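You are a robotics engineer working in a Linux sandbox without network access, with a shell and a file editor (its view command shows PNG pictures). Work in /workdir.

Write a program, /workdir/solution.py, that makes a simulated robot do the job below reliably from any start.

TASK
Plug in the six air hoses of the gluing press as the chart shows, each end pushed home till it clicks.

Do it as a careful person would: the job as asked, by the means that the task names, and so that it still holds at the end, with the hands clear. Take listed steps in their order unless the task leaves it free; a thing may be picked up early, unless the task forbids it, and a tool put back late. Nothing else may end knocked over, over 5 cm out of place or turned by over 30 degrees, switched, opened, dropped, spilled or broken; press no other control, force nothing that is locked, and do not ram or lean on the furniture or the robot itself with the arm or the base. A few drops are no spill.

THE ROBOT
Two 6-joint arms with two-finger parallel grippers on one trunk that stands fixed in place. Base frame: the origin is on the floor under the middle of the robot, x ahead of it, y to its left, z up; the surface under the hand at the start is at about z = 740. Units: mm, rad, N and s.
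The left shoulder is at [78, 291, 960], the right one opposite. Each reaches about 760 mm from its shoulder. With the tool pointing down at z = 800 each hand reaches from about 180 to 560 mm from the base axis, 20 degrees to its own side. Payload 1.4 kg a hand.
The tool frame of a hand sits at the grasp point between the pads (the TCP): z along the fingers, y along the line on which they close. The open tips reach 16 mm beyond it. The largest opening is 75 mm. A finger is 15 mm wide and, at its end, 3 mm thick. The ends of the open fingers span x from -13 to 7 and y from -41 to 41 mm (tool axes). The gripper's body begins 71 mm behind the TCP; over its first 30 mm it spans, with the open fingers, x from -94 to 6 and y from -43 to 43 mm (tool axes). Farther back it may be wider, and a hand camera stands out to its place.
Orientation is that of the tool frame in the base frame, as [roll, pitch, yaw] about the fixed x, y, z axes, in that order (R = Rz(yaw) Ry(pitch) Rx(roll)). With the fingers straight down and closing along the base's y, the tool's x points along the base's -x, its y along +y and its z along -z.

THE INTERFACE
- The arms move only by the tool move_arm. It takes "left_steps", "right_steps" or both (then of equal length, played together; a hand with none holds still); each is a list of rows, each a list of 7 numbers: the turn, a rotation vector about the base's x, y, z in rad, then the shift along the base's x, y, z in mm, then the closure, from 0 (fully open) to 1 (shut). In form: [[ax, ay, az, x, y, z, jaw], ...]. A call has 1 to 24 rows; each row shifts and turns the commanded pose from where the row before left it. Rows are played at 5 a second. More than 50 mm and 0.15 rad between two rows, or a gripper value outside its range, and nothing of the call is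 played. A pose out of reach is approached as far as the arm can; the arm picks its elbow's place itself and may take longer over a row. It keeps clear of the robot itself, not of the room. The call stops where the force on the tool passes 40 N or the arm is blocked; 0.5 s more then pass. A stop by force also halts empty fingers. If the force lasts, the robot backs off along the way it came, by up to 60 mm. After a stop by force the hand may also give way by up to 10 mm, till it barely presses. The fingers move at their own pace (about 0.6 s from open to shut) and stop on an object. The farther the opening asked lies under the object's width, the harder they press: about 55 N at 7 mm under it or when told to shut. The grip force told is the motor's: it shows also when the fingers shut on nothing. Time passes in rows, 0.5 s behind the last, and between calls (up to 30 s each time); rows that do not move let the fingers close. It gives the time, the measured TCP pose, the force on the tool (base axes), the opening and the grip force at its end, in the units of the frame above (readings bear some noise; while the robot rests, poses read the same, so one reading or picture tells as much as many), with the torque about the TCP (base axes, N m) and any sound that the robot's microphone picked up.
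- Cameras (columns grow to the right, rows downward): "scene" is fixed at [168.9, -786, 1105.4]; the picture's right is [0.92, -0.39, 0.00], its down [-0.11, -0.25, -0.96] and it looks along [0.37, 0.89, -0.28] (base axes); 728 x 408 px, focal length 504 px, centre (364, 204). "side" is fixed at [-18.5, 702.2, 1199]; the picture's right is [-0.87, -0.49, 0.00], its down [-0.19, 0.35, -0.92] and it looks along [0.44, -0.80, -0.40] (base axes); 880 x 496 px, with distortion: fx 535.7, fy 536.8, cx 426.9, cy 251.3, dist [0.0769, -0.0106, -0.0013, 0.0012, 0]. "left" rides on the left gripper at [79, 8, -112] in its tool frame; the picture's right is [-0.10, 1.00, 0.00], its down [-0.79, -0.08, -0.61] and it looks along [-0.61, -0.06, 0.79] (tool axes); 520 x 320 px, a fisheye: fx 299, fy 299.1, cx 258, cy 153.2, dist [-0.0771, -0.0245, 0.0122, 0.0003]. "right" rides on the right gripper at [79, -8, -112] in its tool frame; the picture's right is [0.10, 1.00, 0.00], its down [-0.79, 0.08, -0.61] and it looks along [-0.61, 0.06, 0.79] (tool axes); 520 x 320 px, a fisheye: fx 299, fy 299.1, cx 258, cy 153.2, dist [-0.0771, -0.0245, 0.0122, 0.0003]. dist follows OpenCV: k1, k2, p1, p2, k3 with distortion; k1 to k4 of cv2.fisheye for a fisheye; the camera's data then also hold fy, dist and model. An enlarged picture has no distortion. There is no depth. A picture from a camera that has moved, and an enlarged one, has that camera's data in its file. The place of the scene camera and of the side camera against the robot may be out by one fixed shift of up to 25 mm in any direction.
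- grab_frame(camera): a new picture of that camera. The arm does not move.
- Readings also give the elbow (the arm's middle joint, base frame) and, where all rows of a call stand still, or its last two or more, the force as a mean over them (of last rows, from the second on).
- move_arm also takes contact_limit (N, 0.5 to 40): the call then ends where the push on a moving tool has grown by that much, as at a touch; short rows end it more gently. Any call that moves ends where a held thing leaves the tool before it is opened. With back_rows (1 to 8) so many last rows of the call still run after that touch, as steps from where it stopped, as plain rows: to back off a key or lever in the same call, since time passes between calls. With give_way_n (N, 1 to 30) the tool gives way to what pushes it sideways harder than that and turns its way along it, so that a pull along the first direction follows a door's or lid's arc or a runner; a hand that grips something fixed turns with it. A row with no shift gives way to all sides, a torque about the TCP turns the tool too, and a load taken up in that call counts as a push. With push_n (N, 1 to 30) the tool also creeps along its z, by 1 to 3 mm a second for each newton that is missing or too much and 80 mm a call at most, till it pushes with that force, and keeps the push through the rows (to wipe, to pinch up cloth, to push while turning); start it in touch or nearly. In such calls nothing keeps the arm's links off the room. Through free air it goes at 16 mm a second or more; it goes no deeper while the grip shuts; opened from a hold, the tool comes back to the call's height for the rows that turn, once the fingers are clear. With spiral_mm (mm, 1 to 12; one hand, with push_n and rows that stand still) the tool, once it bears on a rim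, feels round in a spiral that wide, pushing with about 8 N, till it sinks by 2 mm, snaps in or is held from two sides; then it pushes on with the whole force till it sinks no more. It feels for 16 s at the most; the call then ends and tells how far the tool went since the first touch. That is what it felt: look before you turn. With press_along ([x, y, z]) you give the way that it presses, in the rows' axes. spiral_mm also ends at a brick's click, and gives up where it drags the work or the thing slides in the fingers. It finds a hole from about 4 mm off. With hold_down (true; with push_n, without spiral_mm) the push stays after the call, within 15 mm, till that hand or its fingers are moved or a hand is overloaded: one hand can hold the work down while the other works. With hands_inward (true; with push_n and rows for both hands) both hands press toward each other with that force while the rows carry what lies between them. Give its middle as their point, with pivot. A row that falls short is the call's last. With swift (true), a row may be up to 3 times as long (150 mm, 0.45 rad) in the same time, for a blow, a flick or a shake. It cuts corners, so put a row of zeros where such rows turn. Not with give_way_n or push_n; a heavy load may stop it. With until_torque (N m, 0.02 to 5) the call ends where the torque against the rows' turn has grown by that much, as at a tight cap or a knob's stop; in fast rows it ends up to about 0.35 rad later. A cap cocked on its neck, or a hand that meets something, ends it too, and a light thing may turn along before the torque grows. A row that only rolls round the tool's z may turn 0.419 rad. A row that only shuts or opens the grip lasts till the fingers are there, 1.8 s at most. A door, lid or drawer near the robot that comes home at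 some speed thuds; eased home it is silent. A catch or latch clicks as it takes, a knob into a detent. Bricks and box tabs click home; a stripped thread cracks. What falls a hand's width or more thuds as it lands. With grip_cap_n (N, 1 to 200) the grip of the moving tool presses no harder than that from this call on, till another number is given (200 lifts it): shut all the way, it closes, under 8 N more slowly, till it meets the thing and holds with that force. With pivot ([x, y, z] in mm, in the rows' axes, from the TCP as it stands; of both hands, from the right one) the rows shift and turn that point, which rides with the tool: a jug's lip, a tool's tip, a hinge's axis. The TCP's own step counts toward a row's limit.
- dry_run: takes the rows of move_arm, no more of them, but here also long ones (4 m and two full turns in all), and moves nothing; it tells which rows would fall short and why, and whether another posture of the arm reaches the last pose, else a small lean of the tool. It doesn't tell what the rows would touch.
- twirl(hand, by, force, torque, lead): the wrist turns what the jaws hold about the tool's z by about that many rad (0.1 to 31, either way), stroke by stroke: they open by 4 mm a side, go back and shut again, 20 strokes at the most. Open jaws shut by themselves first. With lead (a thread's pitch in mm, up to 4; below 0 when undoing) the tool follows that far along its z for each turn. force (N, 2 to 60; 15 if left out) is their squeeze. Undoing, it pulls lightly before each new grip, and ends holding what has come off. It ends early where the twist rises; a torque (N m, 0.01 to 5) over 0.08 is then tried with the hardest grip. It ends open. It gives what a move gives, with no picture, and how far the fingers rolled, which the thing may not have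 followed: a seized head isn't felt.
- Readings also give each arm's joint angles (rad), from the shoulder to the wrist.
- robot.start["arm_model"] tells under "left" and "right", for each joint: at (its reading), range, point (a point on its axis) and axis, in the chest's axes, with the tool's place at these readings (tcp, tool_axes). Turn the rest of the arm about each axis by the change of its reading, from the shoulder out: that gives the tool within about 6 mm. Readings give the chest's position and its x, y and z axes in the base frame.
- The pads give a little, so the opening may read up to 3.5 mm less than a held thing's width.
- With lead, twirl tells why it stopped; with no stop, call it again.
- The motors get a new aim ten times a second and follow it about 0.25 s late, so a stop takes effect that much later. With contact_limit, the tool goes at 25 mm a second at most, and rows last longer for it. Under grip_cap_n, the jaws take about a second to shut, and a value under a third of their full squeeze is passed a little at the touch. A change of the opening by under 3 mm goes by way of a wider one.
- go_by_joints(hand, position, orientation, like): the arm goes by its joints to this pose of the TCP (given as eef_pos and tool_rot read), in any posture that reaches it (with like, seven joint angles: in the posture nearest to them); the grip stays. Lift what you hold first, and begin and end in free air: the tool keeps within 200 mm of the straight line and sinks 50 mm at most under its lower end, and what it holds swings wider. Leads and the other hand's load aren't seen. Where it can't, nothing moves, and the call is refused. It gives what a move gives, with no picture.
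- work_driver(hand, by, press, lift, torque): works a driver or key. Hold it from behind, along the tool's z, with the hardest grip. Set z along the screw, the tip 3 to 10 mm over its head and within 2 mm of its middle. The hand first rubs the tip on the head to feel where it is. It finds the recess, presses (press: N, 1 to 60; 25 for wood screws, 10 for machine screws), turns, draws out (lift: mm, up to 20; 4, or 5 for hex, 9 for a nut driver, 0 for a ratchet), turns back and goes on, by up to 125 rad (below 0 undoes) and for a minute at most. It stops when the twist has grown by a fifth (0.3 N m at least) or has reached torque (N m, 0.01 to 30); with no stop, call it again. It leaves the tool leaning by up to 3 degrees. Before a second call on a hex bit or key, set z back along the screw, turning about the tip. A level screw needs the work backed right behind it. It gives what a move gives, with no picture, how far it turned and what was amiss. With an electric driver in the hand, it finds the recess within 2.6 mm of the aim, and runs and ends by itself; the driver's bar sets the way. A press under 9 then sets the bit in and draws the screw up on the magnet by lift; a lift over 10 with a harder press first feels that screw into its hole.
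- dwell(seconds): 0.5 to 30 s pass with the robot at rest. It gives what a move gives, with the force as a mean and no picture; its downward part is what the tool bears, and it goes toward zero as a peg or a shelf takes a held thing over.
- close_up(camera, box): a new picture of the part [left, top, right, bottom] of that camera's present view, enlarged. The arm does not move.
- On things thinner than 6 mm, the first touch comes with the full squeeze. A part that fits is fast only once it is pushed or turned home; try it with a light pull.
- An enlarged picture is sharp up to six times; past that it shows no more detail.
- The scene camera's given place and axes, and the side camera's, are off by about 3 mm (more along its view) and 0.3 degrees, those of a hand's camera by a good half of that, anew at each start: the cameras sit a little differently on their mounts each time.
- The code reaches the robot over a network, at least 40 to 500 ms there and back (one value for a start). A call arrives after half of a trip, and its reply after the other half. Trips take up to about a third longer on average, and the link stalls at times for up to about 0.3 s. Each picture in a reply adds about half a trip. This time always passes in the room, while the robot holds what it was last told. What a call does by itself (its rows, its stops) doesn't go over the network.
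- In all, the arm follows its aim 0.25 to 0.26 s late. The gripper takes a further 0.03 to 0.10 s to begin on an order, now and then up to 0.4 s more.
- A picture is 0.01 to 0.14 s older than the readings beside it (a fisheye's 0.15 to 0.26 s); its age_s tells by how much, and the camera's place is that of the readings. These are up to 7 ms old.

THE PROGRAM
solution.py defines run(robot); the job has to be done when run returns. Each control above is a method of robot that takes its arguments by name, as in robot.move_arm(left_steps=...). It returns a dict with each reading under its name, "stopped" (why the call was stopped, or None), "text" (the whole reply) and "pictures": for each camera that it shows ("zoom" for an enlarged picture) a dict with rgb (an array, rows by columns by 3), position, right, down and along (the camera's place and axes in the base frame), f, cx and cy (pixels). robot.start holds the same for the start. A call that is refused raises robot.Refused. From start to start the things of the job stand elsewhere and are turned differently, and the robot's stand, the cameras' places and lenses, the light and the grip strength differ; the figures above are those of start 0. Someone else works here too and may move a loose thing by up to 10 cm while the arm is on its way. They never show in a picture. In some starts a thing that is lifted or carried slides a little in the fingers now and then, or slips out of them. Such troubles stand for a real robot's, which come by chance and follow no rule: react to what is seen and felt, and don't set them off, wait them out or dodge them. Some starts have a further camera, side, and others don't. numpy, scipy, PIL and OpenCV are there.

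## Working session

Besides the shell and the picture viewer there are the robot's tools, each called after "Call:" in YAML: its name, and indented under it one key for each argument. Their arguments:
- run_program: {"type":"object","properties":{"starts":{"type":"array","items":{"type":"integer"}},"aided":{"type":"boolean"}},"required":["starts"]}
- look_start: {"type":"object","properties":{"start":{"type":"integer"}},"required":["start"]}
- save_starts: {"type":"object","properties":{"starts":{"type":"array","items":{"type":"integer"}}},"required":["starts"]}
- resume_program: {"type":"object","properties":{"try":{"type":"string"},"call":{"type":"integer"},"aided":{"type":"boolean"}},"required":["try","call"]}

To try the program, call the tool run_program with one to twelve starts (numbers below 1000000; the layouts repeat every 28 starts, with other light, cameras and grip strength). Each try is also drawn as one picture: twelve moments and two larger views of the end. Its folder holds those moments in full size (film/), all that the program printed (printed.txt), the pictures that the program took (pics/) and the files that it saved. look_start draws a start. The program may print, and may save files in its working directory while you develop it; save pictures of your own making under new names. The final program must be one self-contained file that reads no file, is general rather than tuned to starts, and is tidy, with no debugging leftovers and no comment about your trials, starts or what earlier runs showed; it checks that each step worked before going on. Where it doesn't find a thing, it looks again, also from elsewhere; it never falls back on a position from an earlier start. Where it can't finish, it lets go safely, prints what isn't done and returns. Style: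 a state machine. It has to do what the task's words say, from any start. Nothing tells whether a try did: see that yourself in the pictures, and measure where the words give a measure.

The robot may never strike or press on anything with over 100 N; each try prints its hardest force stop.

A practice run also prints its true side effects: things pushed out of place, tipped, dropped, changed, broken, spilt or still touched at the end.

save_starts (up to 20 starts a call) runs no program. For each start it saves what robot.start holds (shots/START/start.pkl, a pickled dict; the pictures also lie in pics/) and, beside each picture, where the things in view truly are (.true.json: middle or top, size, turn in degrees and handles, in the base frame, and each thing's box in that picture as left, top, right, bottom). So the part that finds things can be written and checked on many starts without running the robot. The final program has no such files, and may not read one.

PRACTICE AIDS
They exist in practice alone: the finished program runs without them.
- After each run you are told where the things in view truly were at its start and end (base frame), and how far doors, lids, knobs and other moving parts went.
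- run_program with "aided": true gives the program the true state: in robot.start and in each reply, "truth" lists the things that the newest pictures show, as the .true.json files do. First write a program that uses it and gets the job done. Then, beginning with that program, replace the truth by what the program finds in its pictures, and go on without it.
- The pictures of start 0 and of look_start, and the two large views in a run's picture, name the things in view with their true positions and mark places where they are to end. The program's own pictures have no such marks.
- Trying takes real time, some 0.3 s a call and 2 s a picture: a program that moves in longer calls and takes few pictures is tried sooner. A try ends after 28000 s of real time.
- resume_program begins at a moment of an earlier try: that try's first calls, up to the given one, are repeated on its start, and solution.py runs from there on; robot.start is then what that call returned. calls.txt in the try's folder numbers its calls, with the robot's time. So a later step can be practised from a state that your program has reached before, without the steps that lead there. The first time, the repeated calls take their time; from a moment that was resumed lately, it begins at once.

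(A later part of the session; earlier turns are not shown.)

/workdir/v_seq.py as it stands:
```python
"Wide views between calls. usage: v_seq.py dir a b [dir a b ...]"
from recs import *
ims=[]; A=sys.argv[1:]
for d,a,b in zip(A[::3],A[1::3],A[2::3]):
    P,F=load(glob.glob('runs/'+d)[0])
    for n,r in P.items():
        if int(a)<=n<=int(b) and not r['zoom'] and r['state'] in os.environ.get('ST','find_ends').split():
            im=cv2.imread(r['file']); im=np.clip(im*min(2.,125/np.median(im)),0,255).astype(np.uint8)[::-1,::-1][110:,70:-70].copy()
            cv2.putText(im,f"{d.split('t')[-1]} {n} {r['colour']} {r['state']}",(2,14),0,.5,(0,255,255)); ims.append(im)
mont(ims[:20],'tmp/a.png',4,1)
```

```bash
cd /workdir && grep -n "" runs/019_start163/log.txt | sed -n '/try 4 t=1899/,/try 13 t=2070/p' | cut -c1-230 | head -220
```

```text
1853:FIND_ENDS right clamp open white try 4 t=1899 n=1307 
1854:   1308 1903s r 12 [   1.8   35.8    0.1 -117.3  287.1   70.6] at [-150.3   23.2  187.4] F [-3.  -3.6 -0.9] gap 75.1   
1855:  look 1310 right sighted True offset [ 0.1  0.   0.1 -0.3 -0.2  0.5]
1856:  found 1310 white (-57.6 31.0 7.0 h118 p0) 
1857:  fit 1311 white (-57.6 31.0 7.0 h118 p0) -> (-58.0 31.7 7.0 h118 p0) [130  32  59  43   1] 
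1858:  clutter [73, 75]
1859:CHOOSE_END right clamp open white try 4 t=1904 n=1311 
1860:PLAN_RELAY valve 4 white try 4 t=1904 n=1311 
1861:  hoses 1310 white 14
1862:   1312 1907s r 4 [  0.3   0.6   0.1 -51.2 -31.2  -1.5] at [-200.2  -11.4  184.4] F [ 2.   2.1 -0.1] gap 75.1   
1863:  look 1314 right sighted True offset [ 0.2 -0.1  0.1 -0.4 -1.  -0.1]
1864:HOVER valve 4 white try 4 t=1908 n=1314 hose -120 lean -10 flip 0 right (-2.1 -99.9 7.0 h15 p0) relay
1865:   1315 1911s r 8 [  -2.3   13.5   15.6   87.3 -123.3 -120. ] at [-114.9 -130.1   69.9] F [-3.4 -1.5 -0.5] gap 35.8   
1866:  look 1317 right sighted True offset [ 0.1 -0.4  0.1 -2.3 -1.4 -0.3]
1867:  hoses 1317 white 18
1868:CHOOSE_HOSE valve 4 white try 4 t=1912 n=1317 
1869:FIND_ENDS valve 4 white try 5 t=1912 n=1317 
1870:   1318 1915s r 8 [  2.5 -13.3 -14.9 -38.2 167.  118.7] at [-151.3   33.3  186.7] F [-3.2 -2.5 -1.2] gap 75.0   
1871:  look 1320 right sighted True offset [ 0.  -0.   0.1 -0.4 -0.4  0.5]
1872:  found 1320 white (-57.3 30.2 7.0 h117 p0) 
1873:  fit 1321 white (-57.3 30.2 7.0 h117 p0) -> (-58.1 31.6 7.0 h118 p0) [129  35  58  42   1] 
1874:  clutter [78, 72]
1875:CHOOSE_END valve 4 white try 5 t=1916 n=1321 
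1876:PLAN_RELAY valve 4 white try 5 t=1916 n=1321 
1877:  hoses 1320 white 9
1878:   1322 1920s r 4 [ -0.9  -0.7  -0.6 -47.3 -43.3  -0.3] at [-200.4  -10.7  183.3] F [ 2.1  2.2 -0.3] gap 75.0   
1879:  look 1324 right sighted True offset [ 0.2 -0.1  0.1 -0.3 -1.  -0. ]
1880:HOVER valve 4 white try 5 t=1921 n=1324 hose -120 lean 20 flip 0 right (15.9 -62.0 7.0 h30 p0) relay
1881:   1325 1924s r 8 [   2.7  -16.8   29.7  106.7 -120.6 -110.1] at [ -94.2 -126.3   72.8] F [0.4 1.  1.1] gap 36.0   
1882:  look 1327 right sighted True offset [ 0.2  0.   0.1  0.7 -1.7 -0.4]
1883:  hoses 1327 white 6
1884:CHOOSE_HOSE valve 4 white try 5 t=1925 n=1327 
1885:FIND_ENDS valve 4 white try 6 t=1925 n=1327 
1886:   1328 1928s r 8 [ -1.7  17.3 -29.  -55.8 162.9 109.1] at [-149.4   33.2  184. ] F [-3.  -2.6 -1.3] gap 75.0   
1887:  look 1330 right sighted True offset [ 0.1 -0.   0.1 -0.3 -0.7  0.3]
1888:  found 1330 white (-57.4 30.5 7.0 h118 p0) 
1889:  fit 1331 white (-57.4 30.5 7.0 h118 p0) -> (-58.0 31.5 7.0 h118 p0) [132  42  56  42   2] 
1890:  clutter [69, 73]
1891:CHOOSE_END valve 4 white try 6 t=1929 n=1331 
1892:PLAN_RELAY valve 4 white try 6 t=1929 n=1331 
1893:  hoses 1330 white 10
1894:   1332 1932s r 4 [ -0.6   0.2  -0.6 -52.2 -43.1   2. ] at [-200.7  -11.4  182.6] F [2.7 2.  0.9] gap 75.0   
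1895:  look 1334 right sighted True offset [ 0.2 -0.1  0.1 -0.4 -1.1 -0.2]
1896:HOVER valve 4 white try 6 t=1933 n=1334 hose -120 lean 20 flip 0 right (23.4 -59.0 7.0 h30 p0) relay
1897:   1335 1936s r 8 [   2.2  -17.1   29.8  114.4 -117.2 -109.5] at [ -87.2 -123.7   74.8] F [-1.3  0.3  1.1] gap 35.9   
1898:  look 1337 right sighted True offset [ 0.3  0.1  0.1  1.  -1.4 -0.7]
1899:  hoses 1337 white 7
1900:PICK_UP valve 4 white try 6 t=1937 n=1337 
1901:   1338 1939s r 3 [ -0.1   0.6   0.8   4.8   4.  -42. ] at [ -83.5 -121.3   33.4] F [ 0.4 -0.4  0.7] gap 15.8   
1902:   1339 1941s r 11 [  0.   0.   0.   0.   0. -22.] at [ -90.  -123.3   22.7] F [-0.9  0.4  1.3] gap 15.7  stopped in row 7 (right hand): the force on the tool changed 
1903:   1340 1942s r 1 [0. 0. 0. 0. 0. 0.] at [ -89.2 -122.6   23.1] F [0.  0.3 0.4] gap 0.3   
1904:   1341 1943s r 1 [0. 0. 0. 0. 0. 0.] at [ -89.2 -122.7   23.1] F [-0.3  0.4  0.3] gap 15.3   
1905:   1342 1944s r 3 [-0.  -0.  -0.  -5.5 -3.1 69.3] at [ -95.3 -126.5   89.8] F [ 0.   0.  -0.6] gap 15.3   
1906:CHOOSE_HOSE valve 4 white try 6 t=1944 n=1342 
1907:FIND_ENDS valve 4 white try 7 t=1944 n=1342 
1908:   1343 1946s r 8 [ -1.7  15.  -29.7 -55.9 161.7  92.3] at [-148.6   32.1  188.5] F [-2.4 -1.7 -1.2] gap 74.6   
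1909:  look 1345 right sighted True offset [ 0.1  0.1  0.1  0.  -0.5  0.5]
1910:  found 1345 white (-57.8 30.7 7.0 h119 p0) 
1911:  fit 1346 white (-57.8 30.7 7.0 h119 p0) -> (-58.0 31.7 7.0 h119 p0) [131  44  55  41   2] 
1912:  clutter [66, 69]
1913:CHOOSE_END valve 4 white try 7 t=1948 n=1346 
1914:PLAN_RELAY valve 4 white try 7 t=1948 n=1346 
1915:  hoses 1345 white 10
1916:   1347 1951s r 4 [ -0.5   0.5  -0.4 -52.9 -41.9  -2.1] at [-200.7  -12.   182. ] F [2.4 2.8 1.1] gap 74.6   
1917:  look 1349 right sighted True offset [ 0.2 -0.1  0.1 -0.4 -1.  -0. ]
1918:HOVER valve 4 white try 7 t=1952 n=1349 hose -120 lean 20 flip 0 right (21.4 -77.6 7.0 h22 p0) relay
1919:   1350 1955s r 8 [   2.   -16.6   22.2  104.6 -119.6 -108.8] at [ -98.2 -126.6   73.6] F [-0.9  0.8  0.8] gap 35.9   
1920:  look 1352 right sighted True offset [ 0.2 -0.  -0.   0.6 -0.6 -0.4]
1921:  hoses 1352 white 11
1922:CHOOSE_HOSE valve 4 white try 7 t=1956 n=1352 
1923:FIND_ENDS valve 4 white try 8 t=1956 n=1352 
1924:   1353 1959s r 8 [ -1.4  16.6 -21.5 -52.2 161.7 108.9] at [-149.    32.8  186.3] F [-1.3 -1.4 -0.7] gap 74.8   
1925:  look 1355 right sighted True offset [ 0.1 -0.   0.1 -0.1 -0.5  0.1]
1926:  found 1355 white (-57.1 30.6 7.0 h117 p0) 
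1927:  fit 1356 white (-57.1 30.6 7.0 h117 p0) -> (-57.9 31.7 7.0 h118 p0) [134  47  57  42   2] 
1928:  clutter [66, 69]
1929:CHOOSE_END valve 4 white try 8 t=1960 n=1356 
1930:PLAN_RELAY valve 4 white try 8 t=1960 n=1356 
1931:  hoses 1355 white 7
1932:   1357 1964s r 4 [ -0.4   0.3  -0.4 -51.8 -41.6  -0.2] at [-199.9  -12.2  182.3] F [1.9 1.6 0.1] gap 74.8   
1933:  look 1359 right sighted True offset [ 0.2 -0.1  0.1 -0.7 -1.   0.1]
1934:HOVER valve 4 white try 8 t=1965 n=1359 hose -120 lean 20 flip 0 right (19.9 -77.6 7.0 h22 p0) relay
1935:   1360 1968s r 8 [   1.7  -16.7   22.2  102.2 -119.4 -108.8] at [ -99.1 -124.7   73.8] F [-1.  -1.3  1.2] gap 35.7   
1936:  look 1362 right sighted True offset [ 0.2 -0.   0.2  0.3 -1.6 -0.5]
1937:  hoses 1362 white 13
1938:CHOOSE_HOSE valve 4 white try 8 t=1969 n=1362 
1939:FIND_ENDS valve 4 white try 9 t=1969 n=1362 
1940:   1363 1972s r 8 [ -1.5  16.1 -21.7 -51.5 161.3 108.2] at [-150.1   33.5  184.3] F [-2.1 -2.2 -0.8] gap 74.8   
1941:  look 1365 right sighted True offset [ 0.   0.1  0.1 -0.1 -0.4  0.5]
1942:  found 1365 white (-57.3 30.5 7.0 h118 p0) 
1943:  fit 1366 white (-57.3 30.5 7.0 h118 p0) -> (-57.8 31.5 7.0 h118 p0) [134  49  58  41   3] 
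1944:  clutter [64, 71]
1945:CHOOSE_END valve 4 white try 9 t=1973 n=1366 
1946:PLAN_RELAY valve 4 white try 9 t=1973 n=1366 
1947:  hoses 1365 white 9
1948:   1367 1976s r 4 [ -0.2   0.5  -0.5 -50.7 -43.7   2.1] at [-200.7  -12.1  182.7] F [ 1.9  2.  -1. ] gap 74.8   
1949:  look 1369 right sighted True offset [ 0.1  0.  -0.1  0.  -0.2  0. ]
1950:HOVER valve 4 white try 9 t=1978 n=1369 hose -120 lean 20 flip 0 right (15.9 -63.5 7.0 h30 p0) relay
1951:   1370 1980s r 8 [   2.5  -16.7   29.4  107.5 -121.3 -109.4] at [ -94.2 -127.5   74.2] F [-0.1  0.5  2.1] gap 35.8   
1952:  look 1372 right sighted True offset [ 0.2  0.   0.   0.7 -1.2 -0.7]
1953:  hoses 1372 white 9
1954:PICK_UP valve 4 white try 9 t=1981 n=1372 
1955:   1373 1983s r 3 [ -0.2  -0.1   0.7   3.4   3.5 -41.8] at [ -92.3 -125.    33.6] F [ 0.3 -0.4  1.1] gap 15.9   
1956:   1374 1986s r 11 [  0.   0.   0.   0.   0. -22.] at [ -92.1 -127.8   20.6] F [ 0.5 -0.7  6. ] gap 15.9  stopped in row 9 (right hand): the force on the tool changed 
1957:   1375 1987s r 1 [0. 0. 0. 0. 0. 0.] at [ -91.4 -127.4   20.8] F [-1.5 -1.3  2.7] gap 0.1   
1958:   1376 1988s r 1 [0. 0. 0. 0. 0. 0.] at [ -92.3 -125.8   20.8] F [-1.5 -1.2  2.3] gap 14.8   
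1959:   1377 1989s r 3 [-0.  -0.  -0.  -5.8 -3.3 69.2] at [ -97.5 -128.7   86.6] F [-0.5 -0.2 -1.6] gap 14.8   
1960:CHOOSE_HOSE valve 4 white try 9 t=1989 n=1377 
1961:FIND_ENDS valve 4 white try 10 t=1989 n=1377 
1962:   1378 1991s r 8 [ -1.7  16.3 -29.7 -53.9 164.   95.3] at [-150.2   32.1  186.6] F [-3.3 -2.7 -1.4] gap 75.0   
1963:  look 1380 right sighted True offset [ 0.   0.   0.1 -0.  -0.3  0.1]
1964:  found 1380 white (-57.7 30.3 7.0 h119 p0) 
1965:  fit 1381 white (-57.7 30.3 7.0 h119 p0) -> (-57.9 31.5 7.0 h119 p0) [133  47  57  41   2] 
1966:  clutter [64, 69]
1967:CHOOSE_END valve 4 white try 10 t=1992 n=1381 
1968:PLAN_RELAY valve 4 white try 10 t=1992 n=1381 
1969:  hoses 1380 white 10
1970:   1382 1996s r 4 [ -0.8   0.6  -0.5 -51.  -41.9  -0.6] at [-201.6  -10.6  183.1] F [2.3 2.3 0. ] gap 75.0   
1971:  look 1384 right sighted True offset [ 0.2 -0.1  0.1 -0.7 -1.1  0.2]
1972:   1385 2001s r 14 [  -3.1   -8.4   -0.   -46.7 -405.1   38.6] at [-249.7 -401.2  221.8] F [-0.5  0.4 -0.1] gap 75.0   
1973:HOVER valve 4 white try 10 t=2001 n=1385 sleeve -18 lean 20 flip 3 left (-57.9 31.5 7.0 h119 p0) relay
1974:   1386 2005s l 15 [  -4.5   -7.6  -62.   192.9 -388.9 -150.4] at [-53.1  24.1  74.1] F [ 1.  -0.3  0.7] gap 36.8   
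1975:  look 1388 left sighted True offset [-0.2  0.   0.  -0.6  1.5  0.5]
1976:  fit 1389 white (-57.9 31.5 7.0 h119 p0) -> (-57.0 29.6 7.0 h111 p0) [131   0  91  46   6] 
1977:  fit 1389 white (-57.9 31.5 7.0 h119 p-19) -> (-57.2 30.0 7.5 h112 p-19) [139   0  90  49   3] 
1978:  fit 1389 white (-57.9 31.5 7.0 h119 p-10) -> (-57.0 29.6 6.6 h112 p-12) [138   0  91  48   3] 
1979:  fit 1389 white (-57.9 31.5 11.2 h119 p10) -> (-57.8 31.5 9.6 h111 p4) [128   0  89  45   6] 
1980:CHOOSE_HOSE valve 4 white try 10 t=2006 n=1389 
1981:FIND_ENDS valve 4 white try 11 t=2006 n=1389 
1982:   1390 2010s l 11 [   5.8   16.3   60.3 -100.3    6.1  110.3] at [-149.5   30.4  183.3] F [-1.2  1.4 -1.1] gap 75.1   
1983:  look 1392 left sighted True offset [-0.1 -0.  -0.1 -0.4  1.2  0.4]
1984:  found 1392 white (-57.5 30.2 7.0 h119 p0) (-90.6 -231.7 7.0 h-47 p0) 
1985:  fit 1393 white (-57.5 30.2 7.0 h119 p0) -> (-57.6 31.3 7.0 h118 p0) [124  33  55  41   2] 
1986:  fit 1394 white (-90.6 -231.7 7.0 h-47 p0) -> (-90.7 -230.1 7.0 h-47 p0) [69 19 45 23 18] 
1987:   1395 2014s l 4 [  0.5   0.    0.4 -20.1  29.9   1.6] at [-171.6   60.6  185. ] F [ 2.  -2.   0.6] gap 75.1   
1988:  look 1397 left sighted True offset [ 0.1  0.  -0.1  0.4 -0.3 -0.3]
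1989:  found 1397 white 
1990:   1398 2020s l 13 [  2.5  -7.8  -0.2 -72.7 353.2  36.4] at [-247.9  399.9  219.8] F [-0.1  0.  -0.1] gap 75.1   
1991:   1399 2023s r 13 [  3.3   7.9   0.8  78.6 356.1 -38.5] at [-170.1  -58.8  184.1] F [-2.3 -1.1 -1.2] gap 75.0   
1992:  look 1401 right sighted True offset [-0.  -0.2  0.1 -0.4 -0.2 -0.5]
1993:  found 1401 white (-57.9 31.2 7.0 h124 p0) (-89.4 -227.9 7.0 h-43 p0) (-59.9 -100.8 7.0 h-135 p0) 
1994:  fit 1402 white (-57.9 31.2 7.0 h124 p0) -> (-57.7 32.1 7.0 h122 p0) [156  73  68  44   3] 
1995:  clutter [33, 94]
1996:  fit 1403 white (-89.4 -227.9 7.0 h-43 p0) -> (-89.9 -227.2 7.0 h-45 p0) [78 24 49 25 18] 
1997:  fit 1404 white (-59.9 -100.8 7.0 h-135 p0) -> (-60.3 -101.5 7.0 h-138 p0) [88 27 33 35 22] 
1998:CHOOSE_END valve 4 white try 11 t=2024 n=1404 
1999:PLAN_RELAY valve 4 white try 11 t=2024 n=1404 
2000:  hoses 1401 white 12
2001:   1405 2029s r 4 [ -0.5   0.7  -0.7 -30.8  49.6   0.2] at [-200.1   -8.6  186.4] F [-1.9 -0.6 -1.3] gap 75.0   
2002:  look 1407 right sighted True offset [ 0.  -0.1 -0.1 -0.2  0.1 -0.2]
2003:HOVER valve 4 white try 11 t=2030 n=1407 sleeve -18 lean -10 flip 0 right (-57.7 32.1 7.0 h122 p0) relay
2004:   1408 2035s r 20 [ -19.1   -7.3  121.2  148.8   23.8 -120.2] at [-51.7  18.7  67. ] F [ 1.9  2.5 -0.3] gap 36.0   
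2005:  look 1410 right sighted False offset [ 0.  -0.1 -0.1 -0.2  0.1 -0.2]
2006:  fit 1411 white (-57.7 32.1 7.0 h122 p0) -> (-55.8 37.6 7.0 h110 p0) [107   5  47  46   1] 
2007:  fit 1411 white (-57.7 32.1 7.0 h122 p-19) -> (-54.3 35.0 9.4 h116 p-13) [126   4  56  52   6] 
2008:  fit 1411 white (-57.7 32.1 7.0 h122 p-10) -> (-55.0 36.4 7.4 h113 p-9) [129   4  59  51   3] 
2009:  fit 1411 white (-57.7 32.1 11.2 h122 p10) -> (-54.1 34.9 11.8 h104 p11) [108   3  47  44   2] 
2010:CHOOSE_HOSE valve 4 white try 11 t=2036 n=1411 
2011:FIND_ENDS valve 4 white try 12 t=2036 n=1411 
2012:   1412 2038s r 21 [  10.9   -7.3 -122.   -95.9   17.2  123.3] at [-31.   42.5 107.7] F [-2.  -1.6  0.3] gap 75.0   SHORT
2013:   1413 2039s r 1 [  0.    0.1  -0.  -15.1   0.5  25. ] at [-58.8  30.5 124.9] F [ 2.4  2.  -1.8] gap 75.0   
2014:   1414 2044s r 20 [  23.   -22.  -116.4  -87.1 -232.3   81.7] at [-162.1 -212.2  202.6] F [2.4 0.9 0.3] gap 75.0   
2015:   1415 2046s r 10 [ -2.1  17.   -1.1   9.4 249.9 -22.2] at [-149.6   33.   186.1] F [0.4 1.5 0.5] gap 75.0   
2016:  look 1417 right sighted True offset [ 0.1  0.  -0.  -0.1 -0.3  0.2]
2017:  found 1417 white (-57.5 30.6 7.0 h118 p0) (-19.1 -84.1 7.0 h-5 p0) 
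2018:  fit 1418 white (-57.5 30.6 7.0 h118 p0) -> (-57.7 31.8 7.0 h119 p0) [141  63  58  41   4] 
2019:  clutter [61, 70]
2020:  fit 1419 white (-19.1 -84.1 7.0 h-5 p0) -> (-21.3 -86.8 7.0 h-8 p0) [82 26 50 27 18] 
2021:CHOOSE_END valve 4 white try 12 t=2047 n=1419 
2022:PLAN_RELAY valve 4 white try 12 t=2047 n=1419 
2023:  hoses 1417 white 9
2024:   1420 2052s r 4 [ -0.1   0.6   0.1 -50.4 -41.    0.2] at [-199.7  -11.6  184.2] F [3.4 1.9 0.5] gap 75.0   
2025:  look 1422 right sighted True offset [ 0.2 -0.  -0.  -0.1 -0.5  0.1]
2026:   1423 2056s r 14 [  -3.3   -8.3    0.2  -48.1 -404.6   37.5] at [-250.8 -398.4  220.8] F [ 2.6 -0.6  1. ] gap 75.0   
2027:HOVER valve 4 white try 12 t=2056 n=1423 sleeve -18 lean 20 flip 3 left (-57.7 31.8 7.0 h119 p0) relay
2028:   1424 2060s l 15 [  -4.5   -7.3  -61.5  191.4 -388.3 -148.9] at [-53.6  24.4  74.7] F [-1.   0.2  0. ] gap 36.2   
2029:  look 1426 left sighted True offset [-0.3 -0.  -0.1 -0.4  1.8  0.3]
2030:  fit 1427 white (-57.7 31.8 7.0 h119 p0) -> (-57.2 29.9 7.0 h112 p0) [126   0  91  44   6] 
2031:  fit 1427 white (-57.7 31.8 7.0 h119 p-19) -> (-57.3 30.3 7.8 h112 p-18) [140   0  91  49   3] 
2032:  fit 1427 white (-57.7 31.8 7.0 h119 p-10) -> (-57.0 29.7 6.4 h112 p-14) [138   0  92  48   3] 
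2033:  fit 1427 white (-57.7 31.8 11.2 h119 p10) -> (-57.7 31.3 9.4 h111 p3) [129   0  90  46   5] 
2034:PICK_UP valve 4 white try 12 t=2061 n=1427 
2035:   1428 2064s l 3 [  0.1   0.1  -0.    0.4  -5.6 -41.5] at [-50.9  18.5  39.5] F [-2.4  1.8 10.5] gap 24.0   
2036:   1429 2064s l 1 [ 0.2  0.1  0.2  0.1  0.8 -6.5] at [-50.6  18.4  35.7] F [-4.8  2.7 14.7] gap 24.0   
2037:   1430 2065s l 1 [ 0.2  0.2  0.1 -0.1  0.9 -2.7] at [-50.1  18.8  34.1] F [-5.6  2.9 16.1] gap 24.0   
2038:   1431 2067s l 11 [  0.   0.   0.   0.   0. -22.] at [-50.9  18.7  36.6] F [-0.4  0.9 11.3] gap 24.1  stopped in row 6 (left hand): the force on the tool changed  
2039:   1432 2068s l 1 [0. 0. 0. 0. 0. 0.] at [-44.2  21.2  37.6] F [0.2 1.9 8.3] gap 0.0   
2040:   1433 2069s l 1 [0. 0. 0. 0. 0. 0.] at [-48.8  19.3  36.4] F [-1.4  1.8  9.8] gap 15.0   
2041:   1434 2070s l 3 [ 0.  -0.   0.  -3.5  6.  69.1] at [-54.5  25.1  95.5] F [-1.6  0.9 -1. ] gap 15.1   
2042:CHOOSE_HOSE valve 4 white try 12 t=2070 n=1434 
2043:FIND_ENDS valve 4 white try 13 t=2070 n=1434 
```

```bash
cd /workdir && ST="find_ends hover" python3 v_seq.py 019_start163 1300 1480
```

```text
(no output)
```

View /workdir/tmp/a.png

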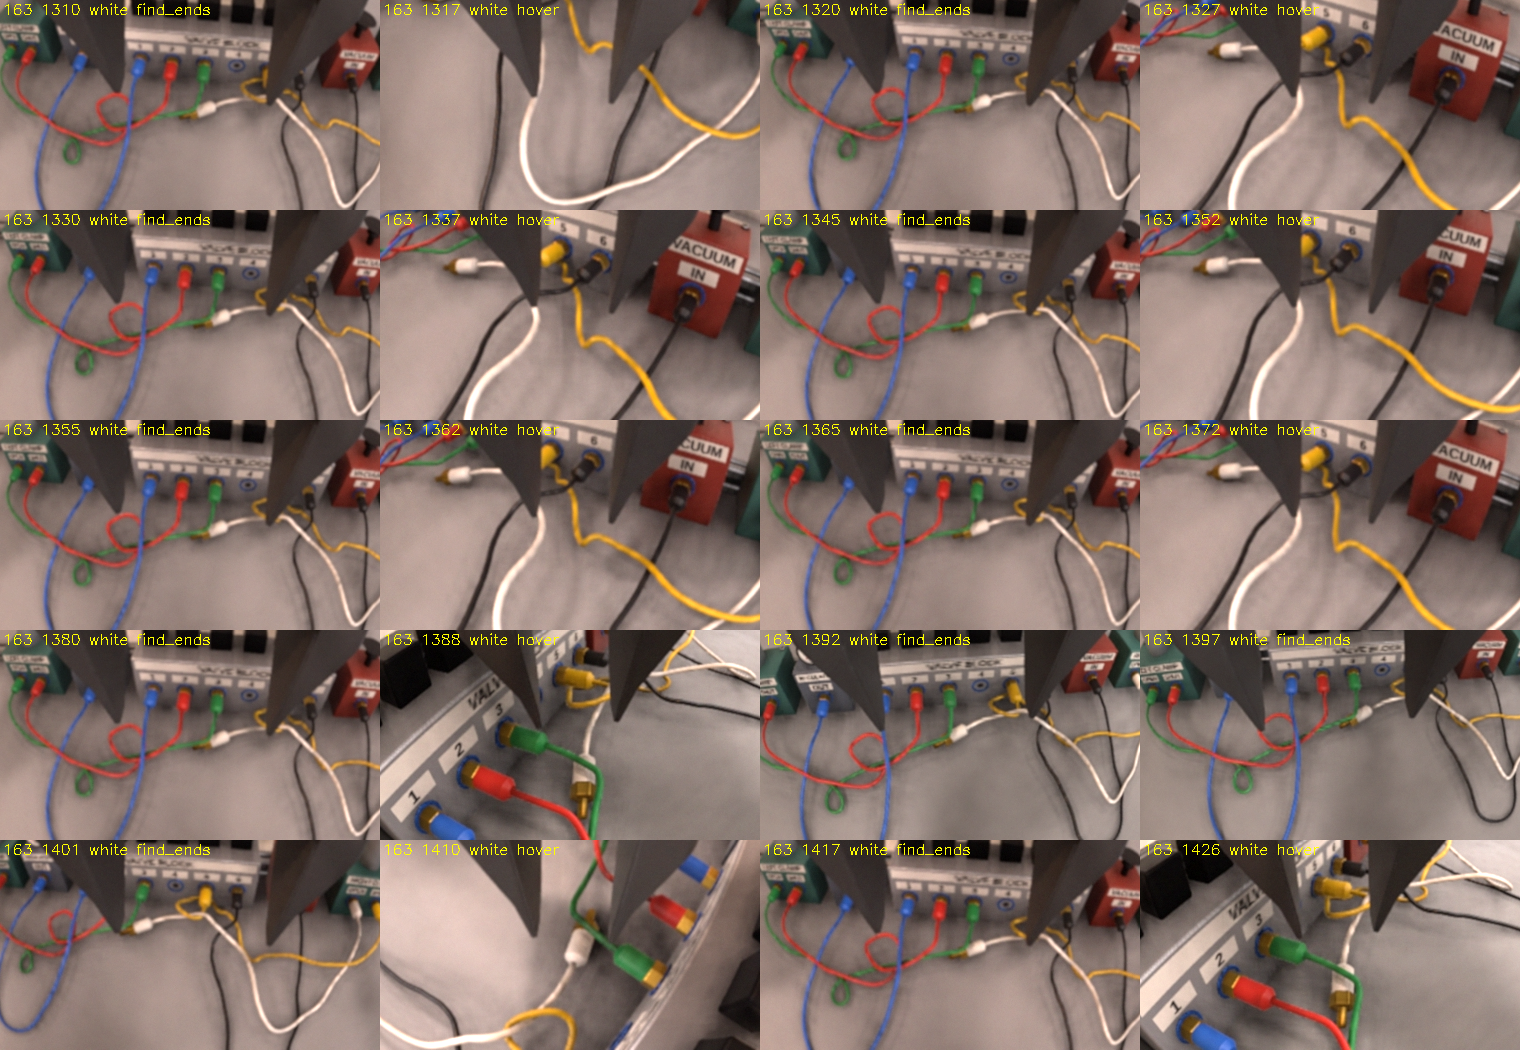

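```bash
cd /workdir && ST="find_ends hover plan_fishing" python3 v_seq.py 019_start163 500 530 019_start163 690 700 019_start163 860 1080; grep -n "" runs/019_start163/log.txt | sed -n '/try 16 t=1273/,/try 19 t=1406/p' | cut -c1-200 | head -120
```

```text
1261:FIND_ENDS valve 5 yellow try 16 t=1273 n=888 
1262:   889 1275s r 5 [  0.1  14.4   0.4 -17.7   5.7  79.4] at [-213.2 -134.4  186. ] F [-0.5 -0.2 -0.5] gap 75.0   
1263:  look 891 right sighted True offset [-0.1 -0.2 -0.1 -0.7  0.5 -0.5]
1264:  found 891 yellow (-191.4 -157.8 7.0 h-144 p0) (-175.1 -168.0 7.0 h-171 p0) (-204.0 -214.5 7.0 h-123 p0) (-192.2 -216.1 7.0 h-2 p0) (-5.3 -313.1 7.0 h-22 p0) 
1265:  fit 892 yellow (-191.4 -157.8 7.0 h-144 p0) -> (-191.4 -157.7 7.0 h-144 p0) [173  85  94  43   4] 
1266:  fit 892 yellow (-169.5 -142.0 7.0 h36 p0) -> (-170.7 -141.5 7.0 h40 p0) [151  92  79  36  13] 
1267:  clutter [2, 122]
1268:  fit 893 yellow (-175.1 -168.0 7.0 h-171 p0) -> (-177.1 -171.2 7.0 h-170 p0) [97 27 39 36 13] 
1269:  fit 893 yellow (-148.5 -163.7 7.0 h9 p0) -> (-154.8 -166.3 7.0 h13 p0) [78 36 21 28  7] 
1270:  fit 894 yellow (-204.0 -214.5 7.0 h-123 p0) -> (-205.0 -215.0 7.0 h-119 p0) [90 27 68 26 19] 
1271:  fit 894 yellow (-189.2 -191.9 7.0 h57 p0) -> (-195.7 -198.0 7.0 h62 p0) [94 59 40 27 11] 
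1272:  fit 895 yellow (-192.2 -216.1 7.0 h-2 p0) -> (-190.5 -218.2 7.0 h-7 p0) [87 44 37 26 11] 
1273:  fit 895 yellow (-219.1 -215.0 7.0 h178 p0) -> (-211.6 -214.6 7.0 h167 p0) [84 40 45 25  6] 
1274:  fit 896 yellow (-5.3 -313.1 7.0 h-22 p0) -> (-7.9 -303.3 7.0 h-2 p0) [70 39 36 23 12] 
1275:  fit 896 yellow (-30.4 -303.1 7.0 h158 p0) -> (-39.3 -301.5 7.0 h174 p0) [66 37 33 25 19] 
1276:CHOOSE_END valve 5 yellow try 16 t=1276 n=896 
1277:PLAN_RELAY valve 5 yellow try 16 t=1276 n=896 
1278:  hoses 891 yellow 23
1279:   897 1282s r 3 [  0.2   0.4  -0.1 -16.5 -24.2  -0.7] at [-230.1 -156.7  185. ] F [ 1.3  0.6 -0.3] gap 75.0   
1280:  look 899 right sighted True offset [-0.  -0.2 -0.  -0.5  0.1 -0.5]
1281:   900 1287s r 10 [  -2.6   -7.7    0.7  -19.5 -256.8   36.4] at [-250.3 -401.5  219.8] F [-1.8 -0.5 -0.8] gap 75.0   
1282:HOVER valve 5 yellow try 16 t=1287 n=900 hose -54 lean -10 flip 0 left (-198.5 -138.0 7.0 h-172 p0) relay
1283:   902 1294s l 26 [  20.2  -18.5 -170.7   95.1 -546.5 -152.4] at [-150.1 -131.3   70.1] F [ 0.9 -4.  -0.3] gap 35.7   
1284:  look 904 left sighted False offset [ 0.1 -0.2  0.  -0.7 -0.4 -0.5]
1285:  hoses 904 yellow 24
1286:PICK_UP valve 5 yellow try 16 t=1294 n=904 
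1287:   905 1296s l 3 [  0.2  -0.4  -0.4   4.   -0.4 -38.8] at [-146.4 -133.2   32. ] F [ 0.1 -1.5  0.4] gap 15.8   
1288:   906 1297s l 1 [-0.1  0.  -0.   0.1  2.  -1.3] at [-147.3 -128.9   26. ] F [ 0.4 -1.8  0.1] gap 15.8   
1289:   907 1298s l 1 [-0.7 -0.2 -0.1  0.9 -2.3  4.9] at [-145.3 -131.4   31.3] F [ 2.  -5.3 -1. ] gap 15.8   
1290:   908 1301s l 11 [  0.   0.   0.   0.   0. -22.] at [-144.5 -131.8   21.7] F [ 0.  -2.5  1.1] gap 15.8  stopped in row 11 (left hand): the force on the tool changed 
1291:   909 1302s l 1 [0. 0. 0. 0. 0. 0.] at [-144.8 -131.5   21.6] F [ 0.4 -0.9  1.2] gap 2.1   
1292:   910 1306s l 7 [ 0.  -0.3 -0.  54.2  8.  35.4] at [ -90.5 -126.5   57.1] F [-1.8  3.9  0.7] gap 2.1   
1293:RELAY valve 5 yellow try 16 t=1306 n=910 (-160.0 -41.0 7.0 h-0 p0)
1294:   911 1308s l 27 [  -2.7    8.5  172.3 -148.7   86.9   12.6] at [ -96.1 -118.9   89.5] F [ 0.9 -2.7 -0.9] gap 2.1   SHORT
1295:LET_GO valve 5 yellow try 16 t=1308 n=911 
1296:   912 1310s l 4 [  0.4   0.4  -0.    0.3  -0.3 -47.9] at [ -95.5 -119.4   43.1] F [ 1.6 -3.1 -0.1] gap 2.1   
1297:   913 1312s l 12 [  0.   0.   0.   0.   0. -24.] at [ -95.5 -119.8   21.5] F [ 1.  -1.2  1.3] gap 2.1   
1298:   914 1314s l 1 [0. 0. 0. 0. 0. 0.] at [ -94.8 -120.    22.4] F [ 0.7 -0.7  0.9] gap 14.9   
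1299:   915 1315s l 3 [-0.   0.   0.  -4.   0.  69.6] at [ -96.7 -121.9   92.6] F [-1.2  2.5  0. ] gap 14.9   
1300:CHOOSE_HOSE valve 5 yellow try 16 t=1315 n=915 
1301:FIND_ENDS valve 5 yellow try 17 t=1315 n=915 
1302:   916 1316s l 27 [ -19.2  -13.   167.5 -145.9  536.2  128.9] at [ -99.7 -116.9   96.9] F [ 1.7 -1.4 -1.2] gap 14.9   SHORT
1303:   917 1316s l 1 [ -0.    0.1   0.  -15.2  -0.3  24.9] at [-117.2 -114.   120.5] F [ 3.6 -2.3 -1.1] gap 14.9   
1304:   918 1317s l 27 [-26.3 -21.  166.9 -27.1 319.4  82.9] at [-108.4 -124.1  156.8] F [-0.5  1.2 -0.7] gap 14.9   SHORT
1305:   920 1324s l 26 [ -22.4  -11.2  163.4 -134.   538.4   64.2] at [-259.1  415.5  216.3] F [-0.8 -0.2 -0.4] gap 14.9   
1306:   921 1326s r 11 [  3.2   7.5   0.1  10.4 287.9 -35.9] at [-238.9 -128.8  185.7] F [-2.  -1.7 -0.9] gap 75.0   
1307:  look 923 right sighted True offset [-0.1 -0.2 -0.1 -0.7  0.7 -0.5]
1308:  found 923 yellow (-147.6 -131.1 7.0 h-165 p0) (-159.9 -175.4 7.0 h40 p0) (-153.6 -202.4 7.0 h96 p0) 
1309:  fit 924 yellow (-147.6 -131.1 7.0 h-165 p0) -> (-146.5 -130.7 7.0 h-165 p0) [181  85  89  48   5] 
1310:  fit 924 yellow (-121.5 -124.2 7.0 h15 p0) -> (-122.1 -125.1 7.0 h11 p0) [149  90  74  38  17] 
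1311:  clutter [0, 0]
1312:  fit 925 yellow (-159.9 -175.4 7.0 h40 p0) -> (-160.0 -175.3 7.0 h41 p0) [115  57  42  36  11] 
1313:  fit 925 yellow (-180.6 -192.8 7.0 h-140 p0) -> (-175.3 -188.7 7.0 h-136 p0) [100  34  68  30  13] 
1314:  fit 926 yellow (-153.6 -202.4 7.0 h96 p0) -> (-154.5 -199.9 7.0 h94 p0) [66 28 35 20 11] 
1315:  fit 926 yellow (-150.9 -229.3 7.0 h-84 p0) -> (-151.9 -223.3 7.0 h-76 p0) [67 39 28 22 14] 
1316:CHOOSE_END valve 5 yellow try 17 t=1328 n=926 
1317:PLAN_RELAY valve 5 yellow try 17 t=1328 n=926 
1318:  hoses 923 yellow 20
1319:   927 1332s r 3 [-0.3  0.1 -0.2  9.1 -2.9 -0.9] at [-229.9 -131.2  184.6] F [-1.6 -1.  -1. ] gap 75.0   
1320:  look 929 right sighted True offset [-0.1 -0.2 -0.1 -0.6  0.6 -0.5]
1321:   930 1337s r 11 [  -3.1   -7.2    0.1  -19.6 -283.6   36.5] at [-250.2 -400.3  220.4] F [-2.   0.7 -1.5] gap 75.0   
1322:HOVER valve 5 yellow try 17 t=1337 n=930 sleeve -18 lean -10 flip 0 left (-146.5 -130.7 7.0 h-165 p0) relay
1323:   932 1343s l 25 [  20.   -20.9 -162.1  118.6 -559.1 -149.2] at [-136.1 -123.9   62.8] F [ 3.2 -5.  -0.6] gap 36.2   
1324:  look 934 left sighted False offset [ 0.1 -0.2  0.  -0.7 -0.4 -0.5]
1325:  fit 935 yellow (-146.5 -130.7 7.0 h-165 p0) -> (-150.8 -129.9 7.0 h-165 p0) [184  92  92  49   9] 
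1326:  fit 935 yellow (-146.5 -130.7 7.0 h-165 p-19) -> (-149.3 -129.5 7.3 h-167 p-12) [173  91  94  47  17] 
1327:  fit 935 yellow (-146.5 -130.7 7.0 h-165 p-10) -> (-150.8 -130.0 7.8 h-166 p-3) [184  93  91  49   6] 
1328:  fit 935 yellow (-146.5 -130.7 11.2 h-165 p10) -> (-150.2 -129.9 10.6 h-164 p8) [192  92  90  52   3] 
1329:PICK_UP valve 5 yellow try 17 t=1344 n=935 
1330:   936 1346s l 3 [ -0.7  -0.7  -0.7  -0.1  -0.1 -36.3] at [-134.7 -126.8   29.7] F [ 3.2 -4.9 -0.9] gap 24.0   
1331:   937 1349s l 10 [  0.   0.   0.   0.   0. -20.] at [-132.4 -127.4   21.7] F [ 0.2 -2.7  1.6] gap 24.0  stopped in row 10 (left hand): the force on the tool changed 
1332:   938 1350s l 1 [0. 0. 0. 0. 0. 0.] at [-132.8 -128.8   22.6] F [-2.5  4.5 -0.1] gap 14.7   
1333:   939 1353s l 6 [ 0.  -0.2 -0.  29.4  8.1 35.2] at [-103.3 -121.1   56.9] F [-2.7  4.4  1.3] gap 14.7   
1334:RELAY valve 5 yellow try 17 t=1353 n=939 (-160.0 -5.0 7.0 h-0 p0)
1335:   940 1355s l 26 [  -2.3    7.8  165.5 -123.4  117.7  -10.8] at [-112.4 -111.4   69.4] F [0.5 0.2 0.1] gap 0.1   SHORT
1336:LET_GO valve 5 yellow try 17 t=1355 n=940 
1337:   941 1356s l 1 [0. 0. 0. 0. 0. 0.] at [-112.7 -111.5   69.2] F [-0.4  0.1  0.2] gap 15.0   
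1338:   942 1356s l 3 [-0.1  0.2  0.2 -4.3  3.7 69.1] at [-116.2 -110.1   86.4] F [ 0.1  0.8 -0.6] gap 15.0   SHORT
1339:CHOOSE_HOSE valve 5 yellow try 17 t=1356 n=942 
1340:FIND_ENDS valve 5 yellow try 18 t=1356 n=942 
1341:   943 1357s l 25 [ -17.   -14.4  153.9 -126.3  524.3  136.4] at [-117.7 -107.4   95.9] F [ 1.2 -2.9 -1.5] gap 15.0   SHORT
1342:   944 1358s l 1 [ -0.    0.1   0.  -15.2  -0.2  24.9] at [-135.1 -105.2  121.1] F [ 1.8 -3.3  0.3] gap 15.0   
1343:   945 1359s l 25 [-24.9 -22.5 153.3  -9.1 310.4  83.3] at [-124.3 -121.4  141.8] F [ 0.9 -1.6 -2.1] gap 15.0   SHORT
1344:   946 1364s l 24 [ -20.8  -11.5  152.8 -117.9  535.5   80.1] at [-259.7  414.9  221.1] F [-0.5 -0.8 -0.8] gap 15.0   
1345:   947 1367s r 11 [  3.5   7.    0.3  31.3 296.1 -36.6] at [-218.2 -117.9  185.1] F [-1.6 -0.6 -1.2] gap 75.0   
1346:  look 949 right sighted True offset [-0.  -0.2  0.  -0.7 -0.1 -0.5]
1347:  found 949 yellow (-125.4 -106.8 7.0 h-169 p0) (-169.6 -171.2 7.0 h-177 p0) (-74.2 -98.1 7.0 h8 p0) 
1348:  fit 950 yellow (-125.4 -106.8 7.0 h-169 p0) -> (-127.2 -107.4 7.0 h-168 p0) [166  93  92  41  17] 
1349:  fit 950 yellow (-98.8 -101.7 7.0 h11 p0) -> (-98.0 -101.3 7.0 h11 p0) [150  96  82  37  24] 
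1350:  clutter [16, 21]
1351:  fit 951 yellow (-169.6 -171.2 7.0 h-177 p0) -> (-172.6 -170.5 7.0 h179 p0) [113  60  30  36   6] 
1352:  fit 951 yellow (-142.7 -169.9 7.0 h3 p0) -> (-145.2 -170.5 7.0 h0 p0) [110  54  34  35   7] 
1353:  fit 952 yellow (-74.2 -98.1 7.0 h8 p0) -> (-89.2 -98.7 7.0 h14 p0) [116  94  34  40  25] 
1354:  fit 952 yellow (-100.9 -102.1 7.0 h-172 p0) -> (-105.5 -103.0 7.0 h-171 p0) [99 21 93 32 41] 
1355:CHOOSE_END valve 5 yellow try 18 t=1368 n=952 
1356:PLAN_RELAY valve 5 yellow try 18 t=1368 n=952 
1357:  hoses 949 yellow 35
1358:   953 1373s r 3 [-0.1  0.3  0.1  0.5 11.5 -0.3] at [-217.5 -107.3  185.4] F [-0.7 -1.3  0.8] gap 75.0   
1359:  look 955 right sighted True offset [ 0.  -0.3  0.1 -0.9 -0.4 -0.6]
1360:   956 1377s r 11 [  -3.    -7.4    0.   -32.  -307.2   35.6] at [-250.9 -400.2  220. ] F [-1.2  0.4 -1.6] gap 75.0   
1361:HOVER valve 5 yellow try 18 t=1377 n=956 sleeve -18 lean -10 flip 0 left (-127.2 -107.4 7.0 h-168 p0) relay
1362:   958 1384s l 26 [  18.7  -21.3 -165.2  139.4 -536.  -153.1] at [-114.4 -104.1   71.8] F [ 0.9 -1.8  0.4] gap 36.0   
1363:  look 960 left sighted False offset [ 0.1 -0.2  0.  -0.7 -0.4 -0.5]
1364:  fit 961 yellow (-127.2 -107.4 7.0 h-168 p0) -> (-135.1 -105.4 7.0 h-166 p0) [169  95  76  46   6] 
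1365:  fit 961 yellow (-127.2 -107.4 7.0 h-168 p-19) -> (-133.1 -104.8 7.1 h-166 p-14) [198  92  89  58   8] 
1366:  fit 961 yellow (-127.2 -107.4 7.0 h-168 p-10) -> (-134.0 -104.8 5.6 h-166 p-13) [201  94  89  57   6] 
1367:  fit 961 yellow (-127.2 -107.4 11.2 h-168 p10) -> (-132.9 -104.9 11.2 h-167 p7) [161  82  82  42   4] 
1368:PICK_UP valve 5 yellow try 18 t=1385 n=961 
1369:   962 1387s l 3 [  2.5 -12.4   1.1  -5.9   2.1 -38.5] at [-118.9 -102.5   32.7] F [-0.5  0.   1.5] gap 23.8   
1370:   963 1389s l 8 [  0.   0.   0.   0.   0. -16.] at [-118.2 -102.6   22.3] F [-2.4  2.7  0.6] gap 23.8  stopped in row 8 (left hand): the force on the tool changed  
1371:   964 1390s l 1 [0. 0. 0. 0. 0. 0.] at [-117.7 -102.8   22.6] F [-0.4 -1.5  2.8] gap 14.7   
1372:   965 1393s l 6 [ 0.  -0.2 -0.  29.8  6.8 35.5] at [-91.7 -93.7  51.1] F [-0.8  0.2 -2.5] gap 14.7   
1373:RELAY valve 5 yellow try 18 t=1393 n=965 (-151.0 -32.0 7.0 h-0 p0)
1374:   966 1396s l 26 [  -9.7   -2.4  167.7 -128.7   63.4   -7.6] at [-101.4  -95.1   78.2] F [ 1.1  1.  -0.3] gap 14.7   SHORT
1375:LET_GO valve 5 yellow try 18 t=1396 n=966 
1376:   967 1396s l 4 [ -4.7  11.3  -0.6   2.8   2.2 -37.9] at [-104.5  -85.    72.8] F [ 0.5  0.2 -0.6] gap 14.7   SHORT
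1377:   969 1403s l 27 [  0.   0.   0.   0.   0. -54.] at [-105.9  -80.3   24.4] F [-0.8  1.   1. ] gap 14.7  stopped in row 3 (left hand): the force on the tool changed  
1378:   970 1404s l 1 [0. 0. 0. 0. 0. 0.] at [-107.2  -81.4   24.1] F [0.3 0.3 0.1] gap 23.7   
1379:   971 1406s l 3 [-0.   0.1  0.1 -5.1 -2.2 68.9] at [-108.   -87.2   88. ] F [ 0.8 -0.1 -1.8] gap 23.7   
1380:CHOOSE_HOSE valve 5 yellow try 18 t=1406 n=971 
```

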